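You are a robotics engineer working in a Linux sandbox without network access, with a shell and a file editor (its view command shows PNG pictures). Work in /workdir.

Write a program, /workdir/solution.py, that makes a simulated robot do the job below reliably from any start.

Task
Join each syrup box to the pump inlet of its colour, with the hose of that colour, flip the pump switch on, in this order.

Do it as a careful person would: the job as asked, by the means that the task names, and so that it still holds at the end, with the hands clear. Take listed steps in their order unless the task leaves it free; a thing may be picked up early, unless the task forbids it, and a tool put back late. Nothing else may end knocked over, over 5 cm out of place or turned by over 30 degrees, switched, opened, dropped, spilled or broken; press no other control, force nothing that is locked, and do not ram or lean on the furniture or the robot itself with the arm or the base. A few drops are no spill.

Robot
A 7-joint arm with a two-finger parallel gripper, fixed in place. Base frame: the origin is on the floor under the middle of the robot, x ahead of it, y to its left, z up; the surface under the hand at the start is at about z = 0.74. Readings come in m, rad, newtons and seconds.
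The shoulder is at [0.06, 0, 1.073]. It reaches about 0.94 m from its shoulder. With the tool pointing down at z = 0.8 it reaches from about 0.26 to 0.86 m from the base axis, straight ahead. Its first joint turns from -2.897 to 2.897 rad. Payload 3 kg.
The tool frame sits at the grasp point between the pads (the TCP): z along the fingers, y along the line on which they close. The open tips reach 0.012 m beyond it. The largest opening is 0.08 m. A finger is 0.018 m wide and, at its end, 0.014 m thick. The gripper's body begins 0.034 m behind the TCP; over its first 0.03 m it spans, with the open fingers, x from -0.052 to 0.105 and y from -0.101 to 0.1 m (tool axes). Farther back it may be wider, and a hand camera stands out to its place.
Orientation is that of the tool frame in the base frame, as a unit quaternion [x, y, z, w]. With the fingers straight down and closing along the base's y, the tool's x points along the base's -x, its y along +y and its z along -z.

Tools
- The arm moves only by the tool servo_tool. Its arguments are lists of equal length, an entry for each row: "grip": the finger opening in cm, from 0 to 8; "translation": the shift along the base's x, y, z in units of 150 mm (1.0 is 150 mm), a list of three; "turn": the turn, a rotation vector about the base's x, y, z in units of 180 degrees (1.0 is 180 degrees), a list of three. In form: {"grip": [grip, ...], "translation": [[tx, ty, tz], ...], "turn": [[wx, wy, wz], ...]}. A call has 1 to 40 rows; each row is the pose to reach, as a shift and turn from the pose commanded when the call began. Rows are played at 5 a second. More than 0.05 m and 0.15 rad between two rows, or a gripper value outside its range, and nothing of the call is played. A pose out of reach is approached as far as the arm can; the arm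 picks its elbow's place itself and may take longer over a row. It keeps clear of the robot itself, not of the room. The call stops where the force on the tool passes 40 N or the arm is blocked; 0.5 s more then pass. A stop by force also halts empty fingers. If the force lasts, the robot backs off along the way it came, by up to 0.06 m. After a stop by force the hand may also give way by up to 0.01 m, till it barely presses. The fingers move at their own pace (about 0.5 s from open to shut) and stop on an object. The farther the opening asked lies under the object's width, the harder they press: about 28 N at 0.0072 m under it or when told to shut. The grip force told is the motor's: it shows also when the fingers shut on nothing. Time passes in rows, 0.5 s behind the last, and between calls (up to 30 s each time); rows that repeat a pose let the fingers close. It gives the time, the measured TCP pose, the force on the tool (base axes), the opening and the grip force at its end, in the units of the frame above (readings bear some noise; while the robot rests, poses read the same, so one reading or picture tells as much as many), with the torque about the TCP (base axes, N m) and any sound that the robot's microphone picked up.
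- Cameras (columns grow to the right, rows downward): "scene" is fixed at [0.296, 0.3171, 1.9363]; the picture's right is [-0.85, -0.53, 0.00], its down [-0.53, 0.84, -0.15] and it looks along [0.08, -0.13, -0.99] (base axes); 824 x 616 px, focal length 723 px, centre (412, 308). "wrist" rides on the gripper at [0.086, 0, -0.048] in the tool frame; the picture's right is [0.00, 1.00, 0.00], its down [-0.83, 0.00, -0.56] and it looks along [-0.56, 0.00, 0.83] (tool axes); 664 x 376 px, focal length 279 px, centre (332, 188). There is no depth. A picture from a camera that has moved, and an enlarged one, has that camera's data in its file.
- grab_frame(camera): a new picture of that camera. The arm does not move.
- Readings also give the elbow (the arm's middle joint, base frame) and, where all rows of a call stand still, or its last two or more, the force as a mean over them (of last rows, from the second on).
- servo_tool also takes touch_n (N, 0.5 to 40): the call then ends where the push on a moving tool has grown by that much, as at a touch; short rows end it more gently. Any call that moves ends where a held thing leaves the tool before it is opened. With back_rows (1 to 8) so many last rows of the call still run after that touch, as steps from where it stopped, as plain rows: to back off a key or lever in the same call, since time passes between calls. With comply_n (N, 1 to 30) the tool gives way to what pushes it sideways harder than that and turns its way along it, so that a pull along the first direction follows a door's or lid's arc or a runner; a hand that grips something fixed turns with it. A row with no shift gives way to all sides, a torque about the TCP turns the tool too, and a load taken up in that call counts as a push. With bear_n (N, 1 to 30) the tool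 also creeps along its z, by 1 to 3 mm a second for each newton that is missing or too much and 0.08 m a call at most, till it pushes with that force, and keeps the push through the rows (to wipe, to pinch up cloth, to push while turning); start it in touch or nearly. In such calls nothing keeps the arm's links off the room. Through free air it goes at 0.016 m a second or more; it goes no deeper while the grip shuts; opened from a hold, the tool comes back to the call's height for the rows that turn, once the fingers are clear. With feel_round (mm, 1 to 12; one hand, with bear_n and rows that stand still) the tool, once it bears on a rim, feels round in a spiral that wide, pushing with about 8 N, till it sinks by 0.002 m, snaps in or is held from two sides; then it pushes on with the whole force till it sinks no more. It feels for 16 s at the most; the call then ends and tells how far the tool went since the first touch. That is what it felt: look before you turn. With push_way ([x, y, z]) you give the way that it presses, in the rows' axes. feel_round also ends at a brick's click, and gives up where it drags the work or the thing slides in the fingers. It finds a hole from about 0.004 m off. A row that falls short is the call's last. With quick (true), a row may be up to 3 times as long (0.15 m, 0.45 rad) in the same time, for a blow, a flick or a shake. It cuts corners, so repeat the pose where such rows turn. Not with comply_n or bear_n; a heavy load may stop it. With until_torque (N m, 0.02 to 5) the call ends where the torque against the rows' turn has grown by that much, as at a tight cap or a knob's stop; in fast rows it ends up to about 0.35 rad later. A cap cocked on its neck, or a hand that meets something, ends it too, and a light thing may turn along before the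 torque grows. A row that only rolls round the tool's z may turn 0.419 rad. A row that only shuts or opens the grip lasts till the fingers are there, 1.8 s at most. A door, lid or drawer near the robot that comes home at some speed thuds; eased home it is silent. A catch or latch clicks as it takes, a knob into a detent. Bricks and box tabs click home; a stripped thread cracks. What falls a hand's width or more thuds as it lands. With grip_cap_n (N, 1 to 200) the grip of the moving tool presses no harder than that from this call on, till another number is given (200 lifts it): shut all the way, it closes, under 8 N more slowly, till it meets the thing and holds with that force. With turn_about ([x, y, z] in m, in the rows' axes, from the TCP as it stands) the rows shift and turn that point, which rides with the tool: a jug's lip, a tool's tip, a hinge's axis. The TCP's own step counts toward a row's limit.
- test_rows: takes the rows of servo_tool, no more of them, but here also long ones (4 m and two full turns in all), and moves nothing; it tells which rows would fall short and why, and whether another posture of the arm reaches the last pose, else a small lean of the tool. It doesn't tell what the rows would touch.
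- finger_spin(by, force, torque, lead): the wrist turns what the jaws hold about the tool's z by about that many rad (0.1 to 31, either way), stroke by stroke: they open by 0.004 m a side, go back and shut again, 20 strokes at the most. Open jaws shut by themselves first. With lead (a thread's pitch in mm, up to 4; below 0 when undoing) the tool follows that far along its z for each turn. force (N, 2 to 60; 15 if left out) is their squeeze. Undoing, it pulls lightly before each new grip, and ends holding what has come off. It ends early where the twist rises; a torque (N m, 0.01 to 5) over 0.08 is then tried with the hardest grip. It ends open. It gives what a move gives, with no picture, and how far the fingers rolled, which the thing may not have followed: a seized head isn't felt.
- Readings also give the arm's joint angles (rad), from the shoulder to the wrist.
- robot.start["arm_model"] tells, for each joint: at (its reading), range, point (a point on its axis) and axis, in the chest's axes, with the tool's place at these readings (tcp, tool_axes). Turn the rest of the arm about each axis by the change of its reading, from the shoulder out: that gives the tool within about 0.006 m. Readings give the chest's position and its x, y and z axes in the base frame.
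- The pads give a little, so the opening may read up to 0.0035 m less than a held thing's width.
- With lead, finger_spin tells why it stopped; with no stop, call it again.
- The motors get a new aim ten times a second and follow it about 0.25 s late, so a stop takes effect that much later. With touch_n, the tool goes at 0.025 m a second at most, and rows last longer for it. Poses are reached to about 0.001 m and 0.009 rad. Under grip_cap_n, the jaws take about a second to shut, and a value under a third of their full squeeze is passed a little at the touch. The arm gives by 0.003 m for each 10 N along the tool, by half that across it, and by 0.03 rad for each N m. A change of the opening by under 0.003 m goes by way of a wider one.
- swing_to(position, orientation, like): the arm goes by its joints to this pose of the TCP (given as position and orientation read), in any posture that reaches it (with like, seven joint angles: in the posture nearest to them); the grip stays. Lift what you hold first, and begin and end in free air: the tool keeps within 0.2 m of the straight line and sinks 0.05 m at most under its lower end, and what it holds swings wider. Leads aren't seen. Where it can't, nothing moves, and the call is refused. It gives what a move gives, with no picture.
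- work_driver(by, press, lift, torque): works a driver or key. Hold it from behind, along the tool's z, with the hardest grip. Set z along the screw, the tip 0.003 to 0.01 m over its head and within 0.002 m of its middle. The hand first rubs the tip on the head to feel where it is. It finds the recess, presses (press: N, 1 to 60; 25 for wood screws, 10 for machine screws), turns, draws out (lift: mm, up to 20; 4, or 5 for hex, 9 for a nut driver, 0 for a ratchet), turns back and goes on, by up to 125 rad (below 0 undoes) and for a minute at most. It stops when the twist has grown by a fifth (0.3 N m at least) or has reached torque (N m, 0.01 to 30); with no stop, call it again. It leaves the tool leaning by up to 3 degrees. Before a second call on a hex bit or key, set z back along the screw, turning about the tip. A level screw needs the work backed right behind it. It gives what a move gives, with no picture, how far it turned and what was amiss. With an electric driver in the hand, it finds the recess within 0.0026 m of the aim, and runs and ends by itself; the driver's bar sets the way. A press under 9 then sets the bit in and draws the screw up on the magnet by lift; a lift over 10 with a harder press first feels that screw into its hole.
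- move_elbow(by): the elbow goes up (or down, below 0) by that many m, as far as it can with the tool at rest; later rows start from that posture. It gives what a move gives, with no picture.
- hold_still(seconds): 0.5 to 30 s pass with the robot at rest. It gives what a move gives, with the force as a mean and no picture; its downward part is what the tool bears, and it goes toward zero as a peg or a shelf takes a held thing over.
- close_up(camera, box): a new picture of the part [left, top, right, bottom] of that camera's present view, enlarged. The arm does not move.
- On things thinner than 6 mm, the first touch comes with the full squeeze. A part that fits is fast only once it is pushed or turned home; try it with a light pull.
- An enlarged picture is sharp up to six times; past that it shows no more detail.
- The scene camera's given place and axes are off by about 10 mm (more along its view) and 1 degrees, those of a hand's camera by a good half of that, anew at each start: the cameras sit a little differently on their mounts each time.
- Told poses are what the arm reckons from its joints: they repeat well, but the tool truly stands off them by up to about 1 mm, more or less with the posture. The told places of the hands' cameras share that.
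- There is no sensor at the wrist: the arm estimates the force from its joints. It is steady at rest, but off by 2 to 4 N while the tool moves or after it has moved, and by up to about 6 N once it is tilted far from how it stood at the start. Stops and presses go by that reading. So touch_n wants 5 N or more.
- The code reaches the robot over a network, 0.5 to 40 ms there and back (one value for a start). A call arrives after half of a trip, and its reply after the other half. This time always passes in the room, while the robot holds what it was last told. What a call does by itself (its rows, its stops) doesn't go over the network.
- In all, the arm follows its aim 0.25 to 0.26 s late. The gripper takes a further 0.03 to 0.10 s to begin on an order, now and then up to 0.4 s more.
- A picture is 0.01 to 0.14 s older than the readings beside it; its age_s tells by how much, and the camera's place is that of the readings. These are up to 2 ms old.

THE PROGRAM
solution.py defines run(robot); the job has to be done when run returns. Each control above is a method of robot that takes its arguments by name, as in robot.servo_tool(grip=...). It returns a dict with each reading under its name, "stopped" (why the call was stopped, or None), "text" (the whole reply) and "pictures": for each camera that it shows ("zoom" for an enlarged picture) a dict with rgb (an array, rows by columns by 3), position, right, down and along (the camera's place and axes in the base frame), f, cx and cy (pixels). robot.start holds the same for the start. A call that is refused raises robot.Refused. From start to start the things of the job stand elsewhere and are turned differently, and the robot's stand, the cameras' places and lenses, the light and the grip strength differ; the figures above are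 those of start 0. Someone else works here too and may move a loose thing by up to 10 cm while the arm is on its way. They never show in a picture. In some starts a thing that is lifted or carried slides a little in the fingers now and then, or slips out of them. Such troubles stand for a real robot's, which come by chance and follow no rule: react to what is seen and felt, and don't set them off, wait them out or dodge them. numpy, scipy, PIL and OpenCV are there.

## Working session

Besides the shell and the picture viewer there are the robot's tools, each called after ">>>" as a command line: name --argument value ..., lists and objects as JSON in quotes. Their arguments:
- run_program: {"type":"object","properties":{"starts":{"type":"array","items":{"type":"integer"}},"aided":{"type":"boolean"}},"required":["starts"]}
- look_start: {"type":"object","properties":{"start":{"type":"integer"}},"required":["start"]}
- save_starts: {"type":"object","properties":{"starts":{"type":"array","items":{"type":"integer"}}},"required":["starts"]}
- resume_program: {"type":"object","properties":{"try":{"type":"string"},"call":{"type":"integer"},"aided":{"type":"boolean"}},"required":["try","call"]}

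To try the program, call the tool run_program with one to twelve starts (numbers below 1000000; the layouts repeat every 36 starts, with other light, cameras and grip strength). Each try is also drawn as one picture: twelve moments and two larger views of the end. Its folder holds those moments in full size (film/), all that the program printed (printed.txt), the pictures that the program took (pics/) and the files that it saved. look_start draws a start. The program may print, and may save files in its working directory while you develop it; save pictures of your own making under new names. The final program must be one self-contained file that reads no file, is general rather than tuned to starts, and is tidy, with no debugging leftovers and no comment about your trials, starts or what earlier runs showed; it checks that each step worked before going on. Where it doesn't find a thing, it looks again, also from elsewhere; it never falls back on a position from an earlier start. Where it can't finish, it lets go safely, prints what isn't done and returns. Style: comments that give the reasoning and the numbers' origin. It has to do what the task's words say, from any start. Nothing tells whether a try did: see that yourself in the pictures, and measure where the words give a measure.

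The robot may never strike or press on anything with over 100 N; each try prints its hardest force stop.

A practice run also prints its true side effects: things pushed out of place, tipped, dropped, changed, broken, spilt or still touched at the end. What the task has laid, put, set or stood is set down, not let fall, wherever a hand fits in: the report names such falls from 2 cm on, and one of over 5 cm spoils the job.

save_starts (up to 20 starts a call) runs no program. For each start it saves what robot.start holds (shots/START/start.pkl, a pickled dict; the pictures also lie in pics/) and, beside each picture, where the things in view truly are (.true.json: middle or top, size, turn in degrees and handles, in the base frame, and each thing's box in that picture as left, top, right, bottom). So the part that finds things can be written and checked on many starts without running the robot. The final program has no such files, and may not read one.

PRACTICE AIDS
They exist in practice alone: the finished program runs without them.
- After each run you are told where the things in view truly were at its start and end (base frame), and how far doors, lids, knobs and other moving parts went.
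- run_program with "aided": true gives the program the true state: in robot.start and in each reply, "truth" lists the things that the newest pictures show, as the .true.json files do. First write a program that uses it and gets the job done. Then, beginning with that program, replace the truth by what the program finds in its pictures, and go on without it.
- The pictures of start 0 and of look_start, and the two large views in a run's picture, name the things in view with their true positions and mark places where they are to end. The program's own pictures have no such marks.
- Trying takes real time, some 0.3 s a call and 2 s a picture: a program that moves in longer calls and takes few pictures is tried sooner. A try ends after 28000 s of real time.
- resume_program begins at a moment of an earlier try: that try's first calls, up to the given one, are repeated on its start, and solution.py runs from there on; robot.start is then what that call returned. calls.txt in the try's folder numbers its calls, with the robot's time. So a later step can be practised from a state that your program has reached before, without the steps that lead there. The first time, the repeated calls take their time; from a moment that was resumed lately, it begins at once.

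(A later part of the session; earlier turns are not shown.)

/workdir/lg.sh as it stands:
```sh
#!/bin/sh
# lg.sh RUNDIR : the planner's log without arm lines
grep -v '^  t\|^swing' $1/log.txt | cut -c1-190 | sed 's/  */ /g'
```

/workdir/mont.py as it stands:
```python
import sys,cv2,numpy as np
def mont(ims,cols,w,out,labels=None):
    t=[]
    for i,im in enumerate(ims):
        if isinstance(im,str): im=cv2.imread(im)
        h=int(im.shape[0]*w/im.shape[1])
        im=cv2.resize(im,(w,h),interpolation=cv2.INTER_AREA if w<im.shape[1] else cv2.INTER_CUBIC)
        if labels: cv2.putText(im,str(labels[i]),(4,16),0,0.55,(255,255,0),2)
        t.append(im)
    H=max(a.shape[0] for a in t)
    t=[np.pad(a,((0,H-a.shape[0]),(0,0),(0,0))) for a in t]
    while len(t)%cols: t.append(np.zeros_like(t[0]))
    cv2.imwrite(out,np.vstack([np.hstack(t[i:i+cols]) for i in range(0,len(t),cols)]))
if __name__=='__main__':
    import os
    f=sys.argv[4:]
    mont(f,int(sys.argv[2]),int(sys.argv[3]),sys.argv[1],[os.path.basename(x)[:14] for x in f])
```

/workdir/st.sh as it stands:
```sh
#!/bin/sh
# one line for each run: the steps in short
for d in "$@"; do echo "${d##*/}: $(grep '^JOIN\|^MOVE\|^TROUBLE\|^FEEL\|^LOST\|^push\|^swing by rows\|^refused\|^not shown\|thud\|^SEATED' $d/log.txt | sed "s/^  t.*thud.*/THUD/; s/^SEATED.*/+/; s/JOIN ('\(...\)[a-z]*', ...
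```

>>> run_program --starts '[39,46,59,66,105,80]'

```text
start 39: the program ran to its end; ended at 35 s after 25 calls; force stops 1, the hardest at 40 N; side effects: sy lime is still touched; picture: runs/020_start39/film.png
truly, at the start (base frame, m): brown hose middle [0.335, 0.542, 0.744]; brown hose plug middle [0.339, 0.722, 0.748], turned -1.0 degrees; brown hose plug middle [0.329, 0.364, 0.748], turned 175.0 degrees; orange hose middle [0.441, 0.097, 0.746]; orange hose plug middle [0.457, 0.274, 0.748], turned -6.0 degrees; orange hose plug middle [0.442, -0.08, 0.748], turned 180.0 degrees; red hose middle [0.423, 0.51, 0.744]; red hose plug middle [0.416, 0.689, 0.748], turned 9.0 degrees; red hose plug middle [0.406, 0.331, 0.748], turned 169.0 degrees; green hose middle [0.344, 0.054, 0.744]; green hose plug middle [0.354, 0.232, 0.748], turned -2.0 degrees; green hose plug middle [0.341, -0.124, 0.748], turned 178.0 degrees; blue hose middle [0.481, 0.512, 0.744]; blue hose plug middle [0.474, 0.69, 0.748], turned 3.0 degrees; blue hose plug middle [0.495, 0.335, 0.748], turned -177.0 degrees; yellow hose middle [0.411, 0.055, 0.746]
truly, at the end (base frame, m): brown hose middle [0.335, 0.542, 0.744]; brown hose plug middle [0.339, 0.722, 0.748], turned -1.0 degrees; brown hose plug middle [0.329, 0.364, 0.748], turned 175.0 degrees; orange hose middle [0.441, 0.097, 0.746]; orange hose plug middle [0.457, 0.274, 0.748], turned -6.0 degrees; orange hose plug middle [0.442, -0.08, 0.748], turned 180.0 degrees; red hose middle [0.423, 0.51, 0.744]; red hose plug middle [0.416, 0.689, 0.748], turned 9.0 degrees; red hose plug middle [0.406, 0.331, 0.748], turned 169.0 degrees; green hose middle [0.344, 0.054, 0.744]; green hose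 plug middle [0.354, 0.232, 0.748], turned -2.0 degrees; green hose plug middle [0.341, -0.124, 0.748], turned 178.0 degrees; blue hose middle [0.481, 0.512, 0.744]; blue hose plug middle [0.474, 0.69, 0.748], turned 3.0 degrees; blue hose plug middle [0.495, 0.335, 0.748], turned -177.0 degrees; yellow hose middle [0.411, 0.055, 0.746]
Stopped: the arm found no way
0 False []

start 46: the program ran to its end; ended at 1204 s after 927 calls; force stops 0; side effects: none; picture: runs/020_start46/film.png
truly, at the start (base frame, m): brown hose middle [0.341, 0.424, 0.744]; brown hose plug middle [0.327, 0.601, 0.748], turned 6.0 degrees; brown hose plug middle [0.362, 0.247, 0.748], turned -174.0 degrees; orange hose middle [0.473, 0.018, 0.744]; orange hose plug middle [0.488, 0.195, 0.748], turned -4.0 degrees; orange hose plug middle [0.465, -0.16, 0.748], turned 176.0 degrees; red hose middle [0.431, 0.506, 0.746]; red hose plug middle [0.454, 0.684, 0.748], turned -7.0 degrees; red hose plug middle [0.417, 0.328, 0.749], turned 175.0 degrees; green hose middle [0.348, -0.022, 0.744]; green hose plug middle [0.355, 0.156, 0.748], turned -1.0 degrees; green hose plug middle [0.348, -0.2, 0.748], turned 179.0 degrees; blue hose middle [0.446, 0.4, 0.744]; blue hose plug middle [0.478, 0.575, 0.748], turned -9.0 degrees; blue hose plug middle [0.42, 0.224, 0.748], turned 171.0 degrees; yellow hose middle [0.424, -0.071, 0.744]
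truly, at the end (base frame, m): brown hose middle [0.433, 0.34, 0.778]; brown hose plug middle [0.512, 0.461, 0.785], turned -88.0 degrees; brown hose plug middle [0.513, 0.22, 0.785], turned -91.0 degrees; orange hose middle [0.433, 0.062, 0.78]; orange hose plug middle [0.513, 0.179, 0.785], turned -88.0 degrees; orange hose plug middle [0.512, -0.061, 0.785], turned -91.0 degrees; red hose middle [0.434, 0.427, 0.773]; red hose plug middle [0.511, 0.556, 0.785], turned -87.0 degrees; red hose plug middle [0.513, 0.301, 0.785], turned -92.0 degrees; green hose middle [0.437, -0.026, 0.773]; green hose plug middle [0.512, 0.1, 0.785], turned -89.0 degrees; green hose plug middle [0.512, -0.152, 0.785], turned -91.0 degrees; blue hose middle [0.409, 0.314, 0.777]; blue hose plug middle [0.512, 0.372, 0.785], turned -89.0 degrees; blue hose plug middle [0.511, 0.26, 0.784], turned -89.0 degrees; yellow hose middle [0.407, 0.085, 0.776]
12 True ['snap', 'snap', 'snap', 'snap', 'snap', 'snap', 'snap', 'snap', 'snap', 'snap', 'thud', 'snap', 'snap', 'click']

start 59: the program ran to its end; ended at 1039 s after 854 calls; force stops 0; side effects: none; picture: runs/020_start59/film.png
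truly, at the start (base frame, m): brown hose middle [0.512, 0.046, 0.744]; brown hose plug middle [0.627, 0.181, 0.748], turned -39.0 degrees; brown hose plug middle [0.401, -0.094, 0.748], turned 141.0 degrees; orange hose middle [0.294, -0.405, 0.744]; orange hose plug middle [0.411, -0.271, 0.748], turned -40.0 degrees; orange hose plug middle [0.182, -0.544, 0.748], turned 140.0 degrees; red hose middle [0.548, -0.061, 0.746]; red hose plug middle [0.655, 0.078, 0.748], turned -31.0 degrees; red hose plug middle [0.435, -0.199, 0.748], turned 140.0 degrees; green hose middle [0.188, -0.291, 0.744]; green hose plug middle [0.302, -0.154, 0.748], turned -39.0 degrees; green hose plug middle [0.08, -0.432, 0.748], turned 141.0 degrees; blue hose middle [0.623, 0.034, 0.753]; blue hose plug middle [0.763, 0.147, 0.748], turned 127.0 degrees; blue hose plug middle [0.491, -0.088, 0.748], turned -40.0 degrees; yellow hose middle [0.262, -0.327, 0.744]
truly, at the end (base frame, m): brown hose middle [0.546, -0.063, 0.776]; brown hose plug middle [0.689, -0.036, 0.785], turned -134.0 degrees; brown hose plug middle [0.518, -0.206, 0.785], turned -137.0 degrees; orange hose middle [0.345, -0.262, 0.778]; orange hose plug middle [0.489, -0.235, 0.785], turned -133.0 degrees; orange hose plug middle [0.318, -0.406, 0.785], turned -136.0 degrees; red hose middle [0.601, 0.0, 0.779]; red hose plug middle [0.744, 0.043, 0.785], turned -130.0 degrees; red hose plug middle [0.575, -0.15, 0.785], turned -136.0 degrees; green hose middle [0.29, -0.324, 0.773]; green hose plug middle [0.432, -0.292, 0.785], turned -133.0 degrees; green hose plug middle [0.255, -0.469, 0.785], turned -136.0 degrees; blue hose middle [0.521, -0.078, 0.776]; blue hose plug middle [0.626, -0.099, 0.785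], turned 44.0 degrees; blue hose plug middle [0.546, -0.179, 0.785], turned 47.0 degrees; yellow hose middle [0.349, -0.232, 0.769]
12 True ['snap', 'snap', 'snap', 'snap', 'snap', 'snap', 'snap', 'snap', 'snap', 'snap', 'snap', 'snap', 'click']

start 66: the program ran to its end; ended at 1419 s after 1156 calls; force stops 0; side effects: none; picture: runs/020_start66/film.png
truly, at the start (base frame, m): brown hose middle [0.524, 0.016, 0.745]; brown hose plug middle [0.671, 0.124, 0.748], turned -40.0 degrees; brown hose plug middle [0.44, -0.147, 0.748], turned 140.0 degrees; orange hose middle [0.29, -0.43, 0.744]; orange hose plug middle [0.406, -0.295, 0.748], turned -39.0 degrees; orange hose plug middle [0.18, -0.57, 0.748], turned 141.0 degrees; red hose middle [0.412, -0.104, 0.744]; red hose plug middle [0.539, 0.02, 0.748], turned -45.0 degrees; red hose plug middle [0.289, -0.234, 0.748], turned 135.0 degrees; green hose middle [0.201, -0.356, 0.744]; green hose plug middle [0.344, -0.25, 0.748], turned -52.0 degrees; blue hose middle [0.61, -0.144, 0.744]; blue hose plug middle [0.732, -0.013, 0.748], turned -42.0 degrees; blue hose plug middle [0.494, -0.278, 0.748], turned 138.0 degrees; yellow hose middle [0.211, -0.475, 0.746]; yellow hose plug middle [0.321, -0.334, 0.748], turned -33.0 degrees
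truly, at the end (base frame, m): brown hose middle [0.509, -0.167, 0.775]; brown hose plug middle [0.654, -0.142, 0.785], turned -134.0 degrees; brown hose plug middle [0.483, -0.312, 0.785], turned -137.0 degrees; orange hose middle [0.311, -0.37, 0.777]; orange hose plug middle [0.454, -0.342, 0.785], turned -133.0 degrees; orange hose plug middle [0.283, -0.511, 0.785], turned -137.0 degrees; red hose middle [0.574, -0.123, 0.766]; red hose plug middle [0.715, -0.065, 0.785], turned -130.0 degrees; red hose plug middle [0.538, -0.256, 0.784], turned -134.0 degrees; green hose middle [0.249, -0.347, 0.762]; green hose plug middle [0.359, -0.338, 0.749], turned -109.0 degrees; green hose plug middle [0.334, -0.389, 0.759], turned -132.0 degrees; blue hose middle [0.514, -0.159, 0.771]; blue hose plug middle [0.591, -0.204, 0.785], turned -139.0 degrees; blue hose plug middle [0.511, -0.284, 0.784], turned -136.0 degrees; yellow hose middle [0.31, -0.341, 0.773]
Stopped: not all plugs could be joined
10 False ['snap', 'snap', 'snap', 'snap', 'snap', 'snap', 'snap', 'snap', 'snap', 'snap', 'snap', 'pop']

start 105: the program ran to its end; ended at 1145 s after 916 calls; force stops 0; side effects: none; picture: runs/020_start105/film.png
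truly, at the start (base frame, m): brown hose middle [0.333, 0.517, 0.744]; brown hose plug middle [0.337, 0.695, 0.748], turned 3.0 degrees; brown hose plug middle [0.33, 0.339, 0.748], turned 178.0 degrees; orange hose middle [0.455, 0.056, 0.744]; orange hose plug middle [0.468, 0.234, 0.748], turned -3.0 degrees; orange hose plug middle [0.448, -0.122, 0.748], turned 177.0 degrees; red hose middle [0.356, 0.535, 0.748]; red hose plug middle [0.353, 0.714, 0.748], turned 176.0 degrees; red hose plug middle [0.369, 0.355, 0.748], turned 6.0 degrees; green hose middle [0.369, -0.02, 0.744]; green hose plug middle [0.372, 0.158, 0.748], turned 0.0 degrees; green hose plug middle [0.372, -0.198, 0.748], turned 180.0 degrees; blue hose middle [0.426, 0.444, 0.744]; blue hose plug middle [0.43, 0.624, 0.748], turned -2.0 degrees; blue hose plug middle [0.43, 0.266, 0.748], turned -180.0 degrees; yellow hose middle [0.334, 0.044, 0.746]
truly, at the end (base frame, m): brown hose middle [0.429, 0.392, 0.778]; brown hose plug middle [0.511, 0.512, 0.785], turned -89.0 degrees; brown hose plug middle [0.513, 0.272, 0.785], turned -92.0 degrees; orange hose middle [0.425, 0.103, 0.789]; orange hose plug middle [0.51, 0.23, 0.785], turned -88.0 degrees; orange hose plug middle [0.512, -0.011, 0.785], turned -92.0 degrees; red hose middle [0.434, 0.484, 0.776]; red hose plug middle [0.505, 0.62, 0.785], turned 107.0 degrees; red hose plug middle [0.512, 0.352, 0.785], turned 88.0 degrees; green hose middle [0.435, 0.024, 0.771]; green hose plug middle [0.512, 0.15, 0.785], turned -88.0 degrees; green hose plug middle [0.514, -0.102, 0.784], turned -91.0 degrees; blue hose middle [0.409, 0.366, 0.772]; blue hose plug middle [0.512, 0.422, 0.785], turned -89.0 degrees; blue hose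 plug middle [0.513, 0.311, 0.785], turned -91.0 degrees; yellow hose middle [0.422, 0.105, 0.779]
12 True ['snap', 'snap', 'snap', 'snap', 'snap', 'snap', 'snap', 'snap', 'snap', 'snap', 'snap', 'snap', 'click']

start 80: the program ran to its end; ended at 733 s after 614 calls; force stops 0; side effects: none; picture: runs/020_start80/film.png
truly, at the start (base frame, m): brown hose middle [0.165, 0.584, 0.744]; brown hose plug middle [0.037, 0.708, 0.748], turned 47.0 degrees; brown hose plug middle [0.298, 0.465, 0.748], turned -133.0 degrees; orange hose middle [0.554, 0.401, 0.744]; orange hose plug middle [0.442, 0.54, 0.748], turned 40.0 degrees; orange hose plug middle [0.67, 0.267, 0.748], turned -140.0 degrees; red hose middle [0.165, 0.663, 0.744]; red hose plug middle [0.03, 0.779, 0.748], turned 50.0 degrees; red hose plug middle [0.305, 0.552, 0.748], turned -130.0 degrees; green hose middle [0.5, 0.299, 0.744]; green hose plug middle [0.375, 0.426, 0.748], turned 46.0 degrees; green hose plug middle [0.63, 0.178, 0.748], turned -134.0 degrees; blue hose middle [0.236, 0.701, 0.744]; blue hose plug middle [0.126, 0.841, 0.748], turned 39.0 degrees; blue hose plug middle [0.351, 0.565, 0.748], turned -141.0 degrees; yellow hose middle [0.524, 0.346, 0.744]
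truly, at the end (base frame, m): brown hose middle [0.275, 0.616, 0.778]; brown hose plug middle [0.248, 0.76, 0.785], turned -44.0 degrees; brown hose plug middle [0.419, 0.589, 0.785], turned -47.0 degrees; orange hose middle [0.476, 0.414, 0.781]; orange hose plug middle [0.448, 0.56, 0.785], turned -43.0 degrees; orange hose plug middle [0.618, 0.389, 0.785], turned -45.0 degrees; red hose middle [0.218, 0.679, 0.773]; red hose plug middle [0.184, 0.823, 0.784], turned -44.0 degrees; red hose plug middle [0.362, 0.646, 0.785], turned -46.0 degrees; green hose middle [0.55, 0.371, 0.781]; green hose plug middle [0.504, 0.503, 0.785], turned -44.0 degrees; green hose plug middle [0.671, 0.311, 0.785], turned -52.0 degrees; blue hose middle [0.281, 0.584, 0.764]; blue hose plug middle [0.312, 0.696, 0.784], turned -45.0 degrees; blue hose plug middle [0.391, 0.617, 0.785], turned -45.0 degrees; yellow hose middle [0.444, 0.421, 0.764]
12 True ['snap', 'snap', 'snap', 'snap', 'snap', 'snap', 'snap', 'snap', 'snap', 'snap', 'snap', 'snap', 'click']
```

```bash
cd /workdir && ./st.sh runs/020_*; cut -c1-230 runs/020_start39/log.txt | tail -45
```

```text
020_start105: push Jyel.i+ Jgre.i+ Jbro.i+ Jred.i+ mblu.i Jblu.i FEEL [the plug did not latch] mblu.i Jblu.i+ mora.i mora.i Jora.i+ myel.b Jyel.b+ mgre.b refused refused refused refused refused refused refused refused refused refused refused swing by rows [the arm found no way] mgre.b [the fingers came down on something] mgre.b [the fingers came down on something] mora.b [the fingers came down on something] mora.b [the fingers came down on something] mora.b [the fingers came down on something] mgre.b [the fingers did not close on the hose alone] mora.b [the fingers came down on something] mred.b Jred.b FEEL [the plug did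 not latch] Jred.b+ mblu.b Jblu.b+ mbro.b Jbro.b+ mgre.b [the fingers came down on something] mora.b [the fingers came down on something] mgre.b [the fingers came down on something] mora.b [the fingers came down on something] mgre.b [the fingers came down on something] mora.b [the fingers came down on something] mgre.b Jgre.b+ Jora.b+ 
020_start39: push swing by rows swing by rows 
020_start46: Jgre.i+ Jbro.i+ mred.i Jred.i+ mblu.i Jblu.i+ myel.i Jyel.i+ swing by rows mora.i mora.i Jora.i+ mgre.b [the fingers came down on something] mgre.b [the fingers came down on something] myel.b [the fingers came down on something] myel.b [the fingers came down on something] myel.b [the fingers came down on something] mgre.b [the fingers came down on something] mora.b [the fingers came down on something] mora.b [the fingers came down on something] mgre.b [the fingers came down on something] mora.b [the fingers came down on something] mbro.b Jbro.b+ mred.b Jred.b+ mblu.b mblu.b [the fingers came down on something] mblu.b Jblu.b+ myel.b [the fingers came down on something] mgre.b [the fingers came down on something] mora.b [the fingers came down on something] myel.b [the fingers came down on something] mora.b [the fingers came down on something] mgre.b refused refused refused refused refused refused refused refused refused refused swing by rows [the fingers came down on something] myel.b [the fingers came down on something] mora.b [the fingers came down on something] mgre.b [the fingers came down on something] myel.b [the fingers came down on something] mora.b Jora.b+ mgre.b THUD Jgre.b+ myel.b refused refused refused refused swing by rows Jyel.b+ 
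020_start59: Jyel.i+ swing by rows Jbro.i+ mblu.i Jblu.i+ mred.i [the fingers came down on something] mred.i [the fingers did not close on the hose alone] mred.i mred.i mred.i Jred.b+ mgre.i mgre.i mgre.i mgre.i Jgre.i+ mora.i Jora.i+ swing by rows mgre.b mgre.b Jgre.b swing by rows swing by rows+ myel.b Jyel.b+ mora.b refused refused refused refused refused refused refused refused swing by rows swing by rows Jora.b+ mblu.b mblu.b Jblu.b+ mbro.b mbro.b Jbro.b+ mred.i Jred.i+ 
020_start66: Jgre.i+ Jred.i+ mbro.i Jbro.i+ mblu.i Jblu.i+ myel.i myel.i Jyel.i+ mora.i mora.i Jora.i+ mgre.b refused refused refused refused refused refused refused refused refused swing by rows Jgre.b swing by rows [the way was blocked] Jgre.b swing by rows [the way was blocked] mgre.b Jora.b+ myel.b Jyel.b swing by rows+ mgre.b mgre.b mgre.b mbro.b Jbro.b+ mred.b Jred.b+ Jblu.b+ refused mgre.b mgre.b mgre.b mgre.b mgre.b mgre.b mgre.b mgre.b mgre.b mgre.b mgre.b mgre.b mgre.b mgre.b mgre.b mgre.b mgre.b [the fingers came down on something] mgre.b [the fingers came down on something] mgre.b not shown ('green', 'inlet') LOST ('green', 'inlet') mgre.i [the fingers came down on something] 
020_start80: Jgre.i+ Jbro.i+ Jred.i+ mblu.i Jblu.i+ myel.i Jyel.i+ mora.i mora.i mora.i Jora.i+ Jyel.b+ mgre.b [the fingers came down on something] mgre.b [the fingers came down on something] mora.b mgre.b Jgre.b+ Jora.b+ Jblu.b+ mred.b Jred.b+ mbro.b Jbro.b+ 
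  t1.2 [0.2912, 0.4122, 1.169] [0.1, -0.0, -0.2] F [0.1, 0.5, -0.1] w 0.0259 q [1.0, -0.3, 0.0, 2.1, 0.0, 1.3, 1.1]   
swing [0.6 0.1 0.  2.2 0.2 1.1 0.5] margin 0.82
  t4.9 [0.45, 0.2997, 0.9695] [0.0, -15.1, -0.1] F [-1.3, 0.9, -1.1] w 0.0259 q [0.7, 0.1, -0.1, 2.2, 0.2, 1.1, 0.5]   
swing [ 0.6 -0.3 -0.1  2.8 -0.   0.6 -0.1] margin 0.27
  t6.7 [0.3995, 0.1998, 0.9501] [40.0, 5.0, 0.0] F [-0.4, 0.1, 0.0] w 0.0259 q [0.7, -0.3, -0.1, 2.8, -0.0, 0.6, -0.1]   
swing [ 0.9  0.1 -0.   2.3 -0.1  0.8  1.7] margin 0.40
  t10.0 [0.3999, 0.3998, 0.9497] [-39.9, 4.9, -0.2] F [1.2, -0.1, -0.8] w 0.0259 q [0.8, 0.1, 0.1, 2.3, -0.1, 0.8, 1.7]   
swing [ 0.7 -0.1  0.   2.6 -0.4  0.4  1. ] margin 0.43
  t11.7 [0.4197, 0.2997, 0.9397] [0.1, 15.1, -0.1] F [0.0, 0.3, 0.6] w 0.0259 q [0.7, -0.1, 0.0, 2.6, -0.4, 0.4, 1.0]   
  t12.8 [0.4199, 0.3001, 0.8602] [-0.1, 15.1, -0.1] F [1.8, 1.6, 0.0] w 0.0259 q [0.7, 0.1, -0.0, 2.6, -0.7, 0.3, 1.3]   
cal 22 [-1.6  5.7  3.1] [0.26 0.38 0.16] [0.52572274 0.29870339 0.00173834] 0.12747315929144756 [197. 177. 149.]
  t13.9 [0.4192, 0.2998, 0.9399] [-0.0, 14.9, -0.1] F [0.8, -0.2, -2.3] w 0.0259 q [0.6, -0.1, 0.1, 2.6, -0.4, 0.4, 1.0]   
swing [ 1.1  0.4 -0.   1.8 -0.2  0.8  1.2] margin 0.91
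  t16.1 [0.4049, 0.5588, 0.9498] [-0.1, 10.1, -0.2] F [1.6, 0.3, 0.2] w 0.0259 q [1.1, 0.4, -0.0, 1.8, -0.2, 0.8, 1.2]   
box red 60 [0.0008 0.3519] yaw -0.2 med 0.09
box brown 60 [0.0009 0.2618] yaw 0.0 med 0.11
box blue 60 [0.001  0.1717] yaw 0.5 med 0.08
swing [ 1.1 -1.  -1.1  2.9 -1.1  1.   0.9] margin 0.17
  t18.2 [0.4055, 0.2979, 0.9498] [-8.9, 10.9, -1.9] F [1.8, 1.3, -0.5] w 0.0259 q [1.1, -0.1, -0.4, 2.6, -0.4, 0.6, 1.2]   
  t20.2 [0.4057, 0.0384, 0.9499] [0.1, 10.2, -0.1] F [1.1, 1.7, -1.2] w 0.0259 q [1.1, -0.9, -1.1, 2.9, -1.1, 0.9, 0.9]   
box yellow 60 [-0.0005 -0.1728] yaw -0.3 med 0.08
box orange 60 [-0.0005 -0.2628] yaw 0.1 med 0.11
box green 60 [-0.0348 -0.3579] yaw 1.5 med 0.09
push -1 -1.5120211965184447 0.020755270472579565
  t21.3 [0.4059, 0.0385, 0.95] [0.1, 10.2, -0.1] F [1.1, 1.8, -0.8] w 0.0 q [1.1, -0.9, -1.1, 2.9, -1.1, 0.9, 0.9]   
swing [-2.   1.5  1.5  2.7 -2.2  0.9  1. ] margin 0.17
  t24.6 [0.4674, -0.0153, 0.9451] [29.2, 29.6, -10.7] F [0.6, 0.5, -0.7] w 0.0 q [-0.5, -0.1, 0.1, 2.7, -1.8, -0.3, 0.9]   
  t26.1 [0.4855, -0.0314, 0.9432] [28.4, 30.1, -9.4] F [0.3, 0.2, -1.6] w 0.0 q [-0.5, -0.0, 0.1, 2.6, -1.9, -0.3, 1.0]   
  t27.9 [0.4923, -0.0369, 0.9424] [26.9, 31.2, -7.2] F [0.3, -0.1, -0.6] w 0.0 q [-1.1, 0.0, 0.6, 2.6, -1.9, -0.4, 1.0]   
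swing by rows
  t29.9 [0.5287, -0.0687, 0.9401] [0.2, 45.0, -0.1] F [-0.6, 0.3, 1.1] w 0.0 q [-0.9, 0.1, 0.6, 2.8, -0.3, -0.6, 0.0]   
fresh
swing [-2.1  1.5  1.1  2.8 -2.7  0.8  1.1] margin 0.17
  t31.8 [0.5096, -0.0658, 0.9425] [8.7, 36.5, -2.9] F [0.9, -0.2, -0.3] w 0.0 q [-1.1, -0.0, 0.6, 2.8, -1.1, -0.4, 0.5]   
swing by rows
  t33.2 [0.4972, -0.0623, 0.9051] [7.0, 39.3, -1.1] F [-1.5, 3.2, 2.8] w 0.0004 q [-1.0, 0.1, 0.7, 2.9, -0.4, -0.5, -0.1] stopped in row 4: the force on the tool passed its limit at 40 N (the readi   row 3 (row 3: joint 6 at its e
  t34.6 [0.497, -0.0626, 0.9054] [7.0, 39.3, -1.1] F [0.7, -1.0, -0.3] w 0.0259 q [-1.0, 0.1, 0.7, 2.9, -0.4, -0.5, -0.1]   
```

View /workdir/runs/020_start39/film.png

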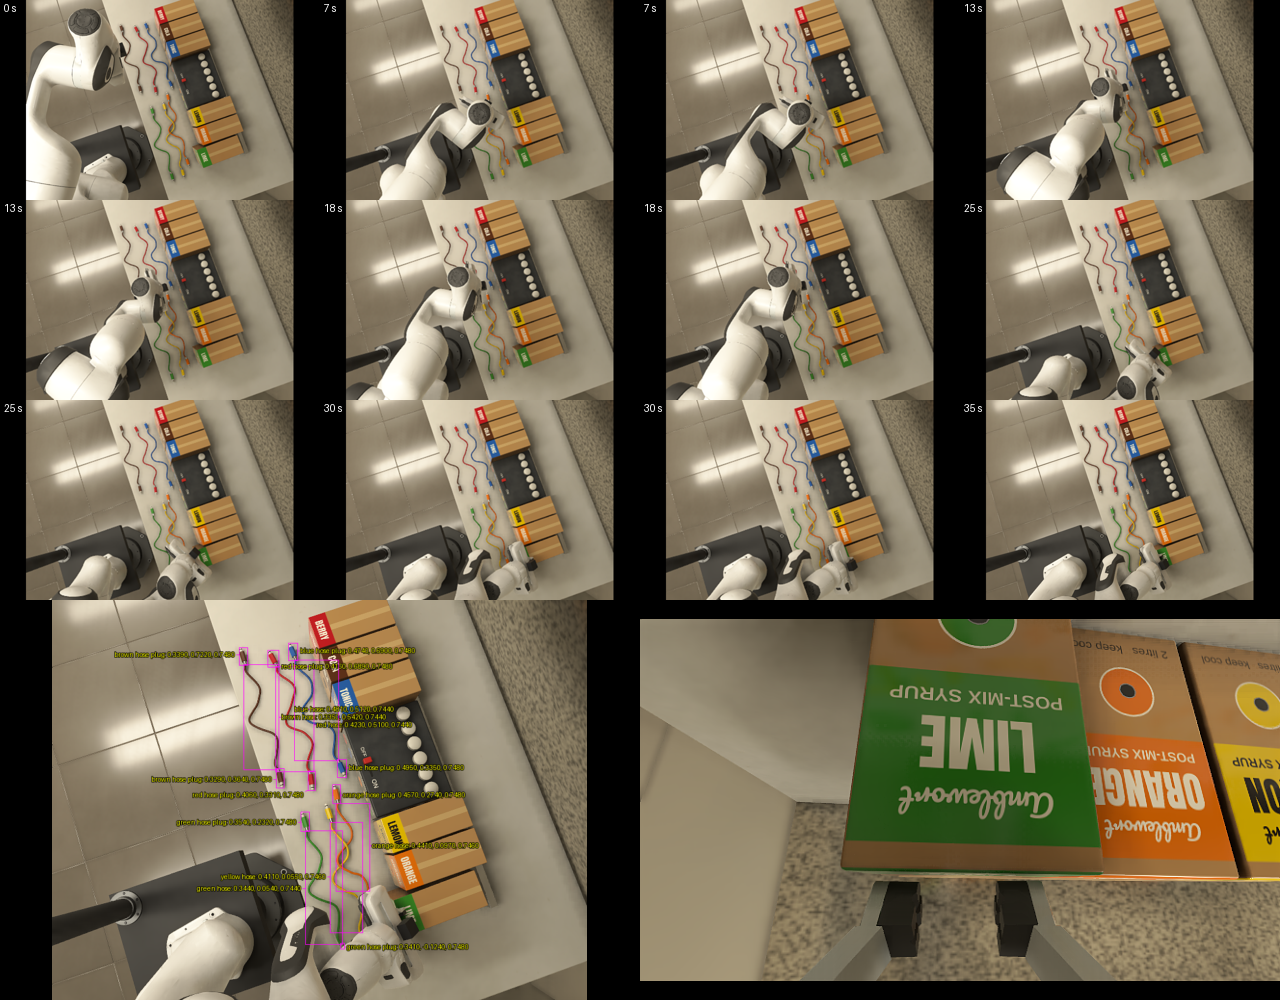

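```bash
cd /workdir && grep -B7 'TROUBLE the fingers came down' runs/020_start46/log.txt | cut -c1-260 | sed 's/  */ /g' | head -64
```

```text
swing [-0.2 -0.6 0.8 2.9 0.6 0.8 -0.4] margin 0.13
 t361.5 [0.3475, 0.1618, 0.9396] [27.2, -0.2, 0.1] F [0.2, -0.6, 1.1] w 0.0264 q [-0.2, -0.6, 0.9, 2.9, 0.6, 0.8, -0.4] 
swing [-0.8 -0.6 1.7 2.9 1.4 0.6 -0.9] margin 0.11
 t363.6 [0.316, 0.1442, 0.8129] [27.1, 0.1, -0.1] F [2.3, 0.7, 1.0] w 0.0264 q [-0.8, -0.6, 1.7, 2.9, 1.4, 0.6, -0.9] 
swing [-1. -0.7 2. 2.8 1.6 0.6 -1. ] margin 0.20
 t364.8 [0.3163, 0.1439, 0.7723] [27.2, 0.1, -0.1] F [1.2, -0.1, 2.2] w 0.0264 q [-1.0, -0.7, 2.0, 2.8, 1.6, 0.6, -1.0] 
 t366.8 [0.3165, 0.1449, 0.7584] [27.2, -0.0, -0.1] F [1.2, 0.4, 1.5] w 0.0264 q [-1.1, -0.7, 2.1, 2.8, 1.7, 0.6, -1.1] stopped in row 7: the force on the tool changed by as much as was asked; th 
TROUBLE the fingers came down on something
--
fetch? ('orange', 'box') GUESS cost 6.8 plug [-323. -138.] -157 to [-144. -291.] -95 grip [-206. -37.] 34 0 z13 to [-132. -151.] 96
MOVE ('green', 'box')
swing [-0.2 -0.6 0.8 2.9 0.6 0.8 -0.2] margin 0.16
 t378.2 [0.3487, 0.1596, 0.94] [13.0, 0.0, 0.2] F [1.3, 1.0, -0.6] w 0.0264 q [-0.2, -0.6, 0.8, 2.9, 0.6, 0.8, -0.2] 
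 t380.3 [0.3328, 0.1509, 0.8128] [12.9, -0.0, -0.2] F [1.2, -0.9, -0.7] w 0.0264 q [-0.7, 0.0, 1.1, 3.0, -0.2, 0.2, 0.4] 
 t381.6 [0.333, 0.1508, 0.7733] [12.7, 0.2, 0.1] F [2.1, 0.4, -1.4] w 0.0264 q [-0.2, 0.3, 0.4, 2.8, -1.1, 0.1, 1.1] 
 t383.6 [0.3332, 0.151, 0.7588] [12.7, 0.2, 0.3] F [1.3, 0.3, 2.4] w 0.0264 q [-0.1, 0.3, 0.3, 2.8, -1.3, 0.1, 1.3] stopped in row 7: the force on the tool changed by as much as was asked; th 
TROUBLE the fingers came down on something
--
fetch? ('orange', 'box') GUESS cost 6.8 plug [-322. -139.] -157 to [-142. -292.] -95 grip [-201. -33.] 26 0 z13 to [-129. -147.] 88
MOVE ('yellow', 'box')
swing [-0.1 -0.6 0.8 2.9 0.6 0.8 -0.5] margin 0.16
 t395.4 [0.3349, 0.1822, 0.9406] [36.2, -0.0, 0.0] F [1.2, 0.0, 0.1] w 0.0264 q [-0.1, -0.6, 0.8, 2.9, 0.6, 0.8, -0.5] 
 t397.8 [0.3194, 0.1725, 0.813] [36.2, -0.3, -0.0] F [1.4, -0.2, -0.5] w 0.0264 q [-0.6, 0.0, 1.1, 3.0, -0.2, 0.2, 0.1] 
 t398.9 [0.3194, 0.1727, 0.7728] [36.2, 0.1, -0.0] F [-0.5, 0.4, -0.7] w 0.0264 q [-0.2, 0.3, 0.5, 2.8, -1.2, 0.1, 0.8] 
 t400.8 [0.3193, 0.1723, 0.7583] [36.2, 0.1, -0.0] F [-0.3, 1.2, 3.0] w 0.0261 q [-0.1, 0.3, 0.4, 2.8, -1.3, 0.1, 1.0] stopped in row 7: the force on the tool changed by as much as was asked; th 
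TROUBLE the fingers came down on something
--
swing [-0.1 -0.6 0.8 2.9 0.6 0.8 -0.8] margin 0.15
 t412.9 [0.3359, 0.1816, 0.9403] [50.1, -0.0, 0.3] F [-0.1, 1.8, -0.7] w 0.0264 q [-0.1, -0.6, 0.8, 2.9, 0.6, 0.8, -0.7] 
swing [-0.8 -0.6 1.7 2.9 1.4 0.6 -1.2] margin 0.11
 t415.1 [0.3093, 0.1643, 0.8135] [50.1, 0.1, -0.3] F [0.3, 0.0, -0.4] w 0.0264 q [-0.8, -0.6, 1.7, 2.9, 1.3, 0.6, -1.2] 
swing [-1. -0.7 2. 2.8 1.6 0.6 -1.4] margin 0.22
 t416.2 [0.3094, 0.1646, 0.7731] [50.1, 0.0, -0.3] F [-0.5, -0.9, -0.1] w 0.0264 q [-1.0, -0.7, 2.0, 2.8, 1.6, 0.6, -1.3] 
 t418.2 [0.3101, 0.1647, 0.758] [50.1, 0.0, -0.3] F [0.5, 0.4, 0.1] w 0.0264 q [-1.0, -0.7, 2.1, 2.8, 1.7, 0.6, -1.4] stopped in row 7: the force on the tool changed by as much as was asked; th 
TROUBLE the fingers came down on something
--
fetch? ('orange', 'box') GUESS cost 6.9 plug [-323. -136.] -158 to [-138. -294.] -95 grip [-193. -27.] 7 0 z14 to [-124. -140.] 70
MOVE ('yellow', 'box')
swing [-0.1 -0.6 0.8 2.9 0.6 0.8 -0.1] margin 0.16
 t429.5 [0.3353, 0.1816, 0.94] [15.2, -0.0, 0.0] F [2.1, -0.7, 1.3] w 0.0264 q [-0.2, -0.6, 0.9, 2.9, 0.7, 0.8, -0.2] 
 t431.5 [0.3326, 0.1802, 0.8133] [15.1, 0.3, -0.2] F [1.5, 1.5, -0.5] w 0.0264 q [-0.6, 0.1, 1.0, 2.9, -0.5, 0.2, 0.7] 
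 t432.5 [0.3332, 0.1798, 0.7724] [15.1, 0.2, -0.0] F [1.1, 0.4, -0.9] w 0.0264 q [-0.2, 0.3, 0.5, 2.8, -1.1, 0.2, 1.2] 
 t434.4 [0.3335, 0.1806, 0.7601] [15.2, 0.2, 0.1] F [0.5, 0.0, 2.1] w 0.0264 q [-0.1, 0.4, 0.4, 2.8, -1.3, 0.2, 1.3] stopped in row 7: the force on the tool changed by as much as was asked; th 
TROUBLE the fingers came down on something
--
swing [-0.2 -0.6 0.8 2.9 0.6 0.8 -0.5] margin 0.13
 t445.7 [0.3482, 0.1608, 0.9396] [31.6, -0.0, -0.1] F [1.6, 0.2, -1.4] w 0.0264 q [-0.2, -0.6, 0.8, 2.9, 0.6, 0.8, -0.5] 
swing [-0.8 -0.6 1.7 2.9 1.4 0.6 -1. ] margin 0.10
 t447.9 [0.3155, 0.1428, 0.813] [31.6, 0.4, 0.0] F [1.1, -0.1, -0.5] w 0.0264 q [-0.8, -0.6, 1.7, 2.9, 1.4, 0.6, -1.0] 
swing [-1. -0.7 2. 2.8 1.6 0.6 -1.1] margin 0.20
 t449.0 [0.3158, 0.1428, 0.773] [31.6, 0.4, 0.0] F [-0.3, -0.4, -3.0] w 0.0264 q [-1.0, -0.7, 2.0, 2.8, 1.6, 0.6, -1.1] 
 t450.9 [0.316, 0.1424, 0.7586] [31.6, 0.2, -0.1] F [1.2, 0.4, 3.2] w 0.0264 q [-1.1, -0.7, 2.1, 2.8, 1.7, 0.6, -1.2] stopped in row 7: the force on the tool changed by as much as was asked; th 
TROUBLE the fingers came down on something
--
fetch? ('yellow', 'box') GUESS cost 6.1 plug [-345. -88.] -175 to [-152. -328.] -95 grip [-224. -46.] 52 0 z13 to [-142. -205.] 132
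MOVE ('orange', 'box')
swing [ 1.4 -0.7 -1. 2.8 -0.6 1.3 -2.8] margin 0.17
 t464.6 [0.2929, 0.1091, 0.9397] [-142.2, 25.2, -0.1] F [0.7, 0.8, 0.5] w 0.0264 q [1.4, -0.7, -1.0, 2.8, -0.5, 1.3, -2.8] 
 t466.3 [0.2932, 0.1096, 0.8159] [-142.1, 25.1, -0.2] F [1.0, 1.0, 1.9] w 0.0264 q [2.0, -0.2, -1.6, 2.9, -0.4, 0.8, -3.0] 
 t467.3 [0.293, 0.1098, 0.7759] [-142.2, 25.2, -0.2] F [1.7, -0.5, 0.5] w 0.0264 q [2.5, -0.4, -2.2, 2.8, -0.7, 0.7, -2.8] 
 t469.3 [0.2929, 0.1095, 0.7603] [-142.2, 24.9, -0.2] F [2.1, 0.6, 2.5] w 0.0264 q [2.5, -0.5, -2.2, 2.8, -0.8, 0.7, -2.7] stopped in row 7: the force on the tool changed by as much as was asked; th 
TROUBLE the fingers came down on something
--
swing [-0.2 -0.6 0.8 2.9 0.6 0.8 -1. ] margin 0.10
```

```bash
cd /workdir && grep -h '^refused' runs/020_*/log.txt | cut -c1-260 | sed 's/  */ /g' | awk 'NR%4==1'; python3 - <<'E'
import pickle
s=pickle.load(open('/workdir/shots/3/start.pkl','rb'))
import numpy as np
np.set_printoptions(precision=3,suppress=True,linewidth=200)
for k,v in s['arm_model'].items(): print(k,np.array(v).tolist())
E
```

```text
refused it found no way there; nothing moved [ 1.74 -0.67 -1.69 2.95 -1.45 0.67 0.46]
refused it found no way there; nothing moved [ 1.75 -0.81 -1.57 2.88 -1.2 0.95 0.35]
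refused it found no way there; nothing moved [ 1.74 -0.81 -1.55 2.88 -1.18 0.95 0.34]
refused it found no way there; nothing moved [ 1.85 -0.64 -1.73 2.89 -1.39 0.64 0.64]
refused it found no way there; nothing moved [ 1.85 -0.64 -1.73 2.89 -1.39 0.64 0.64]
refused it found no way there; nothing moved [ 1.81 -0.75 -1.61 2.85 -1.22 0.86 0.55]
refused it found no way there; nothing moved [ 1.12 -0.58 -1.62 3.03 -1.46 0.59 0.1 ]
refused it found no way there; nothing moved [ 0.86 -0.72 -1.69 2.95 -1.48 0.72 0.4 ]
refused it found no way there; nothing moved [ 0.84 -0.84 -1.5 2.87 -1.15 1. 0.26]
refused it found no way there; nothing moved [ 0.34 -0.74 -1.64 2.84 -1.23 0.83 0.01]
refused it found no way there; nothing moved [ 0.34 -0.74 -1.64 2.84 -1.23 0.83 0.01]
at [-0.0082, -0.54175, -0.05131, 2.25025, -0.02653, 1.43292, -0.04817]
range [[-2.86234, 2.86234], [-1.72788, 1.72788], [-2.86234, 2.86234], [0.10472, 3.03687], [-2.86234, 2.86234], [-0.57596, 3.12414], [-3.64774, 2.07694]]
point [[0.06, 0.0, 0.0], [0.06, 0.0, 0.0], [-0.1029, 0.0013, 0.2708], [-0.0324, -0.0035, 0.3132], [0.3588, -0.0247, 0.342], [0.3588, -0.0247, 0.342], [0.4466, -0.0289, 0.2349]]
axis [[0.0, 0.0, 1.0], [0.0082, 1.0, 0.0], [-0.5156, 0.0042, 0.8568], [0.0522, 0.9983, 0.0265], [0.9893, -0.048, -0.1379], [0.0485, 0.9988, 0.0001], [-0.0005, 0.0002, -1.0]]
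slides [False, False, False, False, False, False, False]
tcp [0.4466, -0.0289, 0.1349]
tool_axes [[-1.0, 0.0004, 0.0005], [0.0004, 1.0, 0.0002], [-0.0005, 0.0002, -1.0]]
```

```bash
cd /workdir && ./lg.sh runs/020_start46 | grep -n 'MAP\|MOVE\|TROUBLE\|JOIN' | sed -n '20,60p' | cut -d: -f2 | tr '\n' ' '; ls runs/020_start46 | grep '^m' | tr '\n' ' '
```

```text
MAP m033 MOVE ('orange', 'inlet') MAP m036 JOIN ('orange', 'inlet') MAP m040 MOVE ('green', 'box') TROUBLE the fingers came down on something MAP m041 MOVE ('green', 'box') TROUBLE the fingers came down on something MAP m042 MOVE ('yellow', 'box') TROUBLE the fingers came down on something MAP m043 MOVE ('yellow', 'box') TROUBLE the fingers came down on something MAP m044 MOVE ('yellow', 'box') TROUBLE the fingers came down on something MAP m045 MOVE ('green', 'box') TROUBLE the fingers came down on something MAP m046 MOVE ('orange', 'box') TROUBLE the fingers came down on something MAP m047 MOVE ('orange', 'box') TROUBLE the fingers came down on something MAP m048 MOVE ('green', 'box') TROUBLE the fingers came down on something MAP m049 MOVE ('orange', 'box') TROUBLE the fingers came down on something MAP m050 MOVE ('brown', 'box') MAP m053 JOIN ('brown', 'box') MAP m057 MOVE ('red', 'box') MAP m060 m000.png m004.png m005.png m009.png m012.png m016.png m019.png m023.png m026.png m030.png m033.png m036.png m040.png m041.png m042.png m043.png m044.png m045.png m046.png m047.png m048.png m049.png m050.png m053.png m057.png m060.png m064.png m067.png m068.png m071.png m075.png m076.png m077.png m078.png m079.png m080.png m081.png m082.png m083.png m084.png m085.png m086.png m087.png m088.png m089.png m092.png m096.png m099.png m103.png m106.png m110.png m111.png 
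```

```bash
cd /workdir && python3 - <<'E'
import cv2,numpy as np
from mont import mont
ims=[]
for n in (40,42,47,50):
    im=cv2.imread(f'runs/020_start46/m{n:03d}.png')
    a=im[130:330,130:480]; b=im[130:330,780+130:780+480]
    ims.append(np.hstack([a,b]))
mont(ims,2,800,'tmp/m.png',['40','42','47','50'])
E
```

```text
(no output)
```

View /workdir/tmp/m.png

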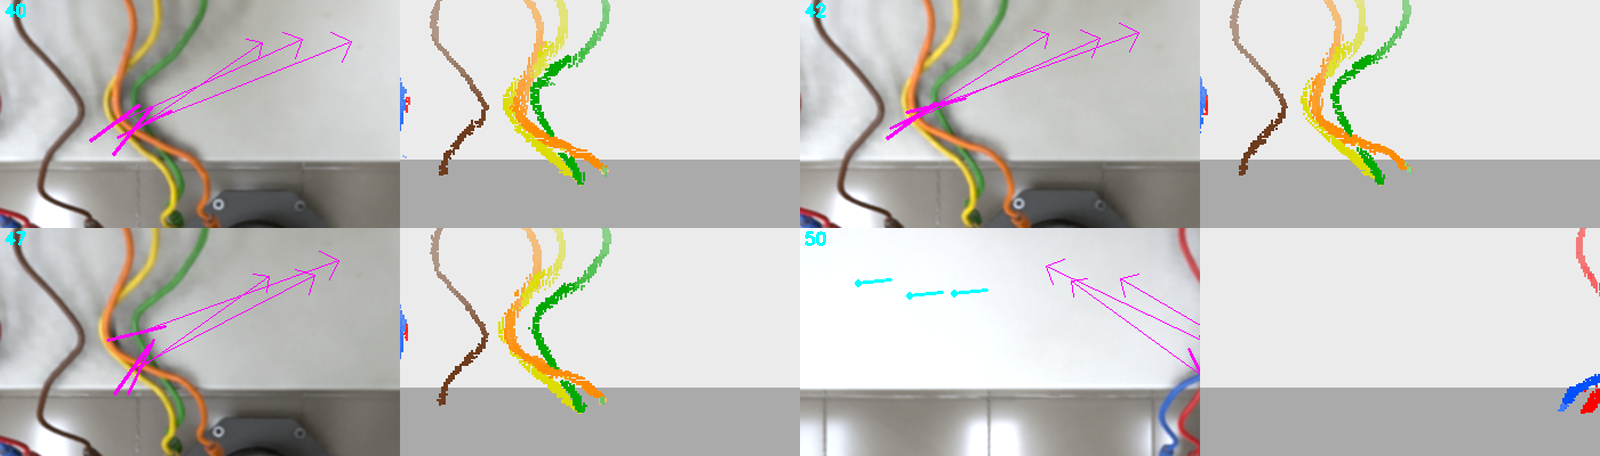

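```bash
cd /workdir && for s in 46 59 66 105; do echo == $s; grep -n '^refused' runs/020_start$s/log.txt | awk -F: 'NR==1||$1>p+3{print $1} {p=$1}' | while read n; do sed -n "$((n-3)),$((n+14))p" runs/020_start$s/log.txt | awk '/^refused/{c++; if(c>1) next} {print}' | head -8 | cut -c1-200 | sed 's/  */ /g; s/F \[[^]]*\] w [0-9.]* //; s/it found no way there; nothing moved//'; echo; done; done | head -70
```

```text
== 46
swing [ 1.3 -0.7 -0.9 2.9 -0.7 0.9 0.2] margin 0.15
 t879.9 [0.3481, 0.1612, 0.9398] [45.2, -0.1, 0.0] q [1.3, -0.6, -0.9, 2.9, -0.7, 0.8, 0.2] 
swing [ 1.9 -0.6 -1.7 2.9 -1.4 0.6 0.6] margin 0.12
refused  [ 1.85 -0.64 -1.73 2.89 -1.39 0.64 0.64]
 t881.4 [0.3348, 0.1534, 0.8762] [44.7, -6.1, 1.1] q [1.6, -0.7, -1.3, 2.8, -0.9, 0.9, 0.4] 
 t882.4 [0.3276, 0.1498, 0.8452] [44.7, -6.1, 1.1] q [1.8, -0.7, -1.5, 2.9, -1.1, 0.8, 0.5] 
 t883.2 [0.3265, 0.149, 0.8385] [44.5, -6.0, 1.2] q [1.8, -0.7, -1.6, 2.9, -1.1, 0.8, 0.5] 
swing by rows

 t1118.5 [0.3898, 0.0026, 0.9402] [47.5, -0.0, 0.3] q [0.8, -0.6, -0.9, 2.9, -0.7, 0.8, -0.3] 
fresh
swing [ 1.1 -0.6 -1.6 3. -1.5 0.6 0.1] margin 0.00
refused  [ 1.12 -0.58 -1.62 3.03 -1.46 0.59 0.1 ]
 t1120.0 [0.3488, 0.0026, 0.8763] [46.4, -7.3, 6.5] q [1.1, -0.7, -1.3, 2.9, -0.9, 1.0, -0.2] 
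 t1121.0 [0.3364, 0.0025, 0.8575] [46.2, -8.1, 7.0] q [1.1, -0.7, -1.4, 2.9, -1.0, 1.0, -0.1] 
swing by rows
 t1125.3 [0.3076, 0.0014, 0.8129] [47.4, -0.0, 0.0] q [-1.1, -0.6, 1.6, 3.0, 1.5, 0.6, -1.7] 

== 59
swing [ 0.4 -0.7 -0.9 2.9 -0.7 0.9 -0. ] margin 0.08
 t700.6 [0.3686, -0.1184, 0.9397] [9.9, -0.1, -0.1] q [0.5, -0.7, -0.9, 2.9, -0.7, 0.9, -0.0] 
swing [ 0.9 -0.7 -1.7 3. -1.5 0.7 0.4] margin 0.08
refused  [ 0.86 -0.72 -1.69 2.95 -1.48 0.72 0.4 ]
 t702.0 [0.3423, -0.1087, 0.8762] [8.7, -6.9, 3.2] q [0.8, -0.8, -1.3, 2.9, -1.0, 1.0, 0.2] 
 t703.0 [0.3348, -0.1054, 0.8576] [8.5, -7.2, 3.5] q [0.8, -0.8, -1.4, 2.9, -1.1, 0.9, 0.2] 
swing by rows
 t707.6 [0.3174, -0.0987, 0.8131] [9.5, 0.1, -0.2] q [-1.6, -0.1, 1.5, 3.0, 0.9, 0.2, -1.1] 

== 66
swing [-0.2 -0.7 -0.9 2.9 -0.7 0.9 -0.3] margin 0.17
 t386.5 [0.2445, -0.2737, 0.9395] [-8.7, 0.0, -0.2] q [-0.2, -0.6, -0.9, 2.9, -0.7, 0.8, -0.3] 
swing [ 0.4 -0.6 -1.7 2.9 -1.4 0.6 0.1] margin 0.13
refused  [ 0.39 -0.64 -1.74 2.87 -1.38 0.64 0.08]
 t388.0 [0.2373, -0.2644, 0.8762] [-9.5, -4.4, 3.9] q [0.2, -0.7, -1.4, 2.8, -1.0, 0.9, -0.1] 
 t389.1 [0.2332, -0.2591, 0.8448] [-9.5, -4.3, 3.8] q [0.3, -0.7, -1.5, 2.8, -1.1, 0.8, -0.1] 
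 t390.0 [0.2321, -0.2569, 0.8354] [-9.4, -4.1, 3.3] q [0.3, -0.7, -1.6, 2.8, -1.2, 0.8, -0.0] 
swing by rows

SEATED ('blue', 'box')
 t861.9 [0.5741, -0.1901, 0.9397] [-44.4, 28.4, -0.2] q [-0.2, 0.4, 0.1, 1.9, 2.5, -0.5, -2.0] 
swing [-0.2 0.3 0. 1.7 0.2 1.5 0.5] margin 1.31
refused  [-0.2 0.09 -0.09 2.22 0.31 0.77 -0.27]
 t865.7 [0.5959, -0.1362, 1.0249] [-12.6, 5.6, 10.9] q [-0.1, 0.0, -0.2, 2.2, 0.3, 0.9, -0.2] 
 t867.4 [0.6178, -0.0816, 1.03] [-45.0, -24.8, -0.3] q [-0.2, 0.3, 0.0, 1.7, 0.2, 1.5, 0.5] 
swing [-0.3 -0.2 -0. 2.4 0.1 1.2 0.4] margin 0.62
 t869.3 [0.4552, -0.1166, 1.0298] [-44.9, -13.2, 0.1] q [-0.3, -0.2, -0.1, 2.4, 0.1, 1.2, 0.4] 

== 105
swing [ 1.3 -0.7 -0.9 2.9 -0.7 0.9 0. ] margin 0.08
 t493.1 [0.3484, 0.16, 0.9402] [56.2, 0.1, -0.1] q [1.3, -0.6, -0.9, 2.9, -0.7, 0.8, 0.0] 
swing [ 1.7 -0.7 -1.7 3. -1.4 0.7 0.5] margin 0.08
refused  [ 1.74 -0.67 -1.69 2.95 -1.45 0.67 0.46]
 t494.5 [0.3251, 0.1468, 0.8764] [55.4, -7.4, 2.7] q [1.6, -0.7, -1.3, 2.9, -0.9, 0.9, 0.2] 
 t495.5 [0.3174, 0.143, 0.8573] [55.1, -7.7, 3.1] q [1.7, -0.7, -1.4, 2.9, -1.0, 0.9, 0.3] 
 t496.3 [0.3151, 0.1415, 0.8513] [55.1, -7.7, 3.1] q [1.7, -0.7, -1.5, 2.9, -1.1, 0.9, 0.3] 
swing by rows
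```

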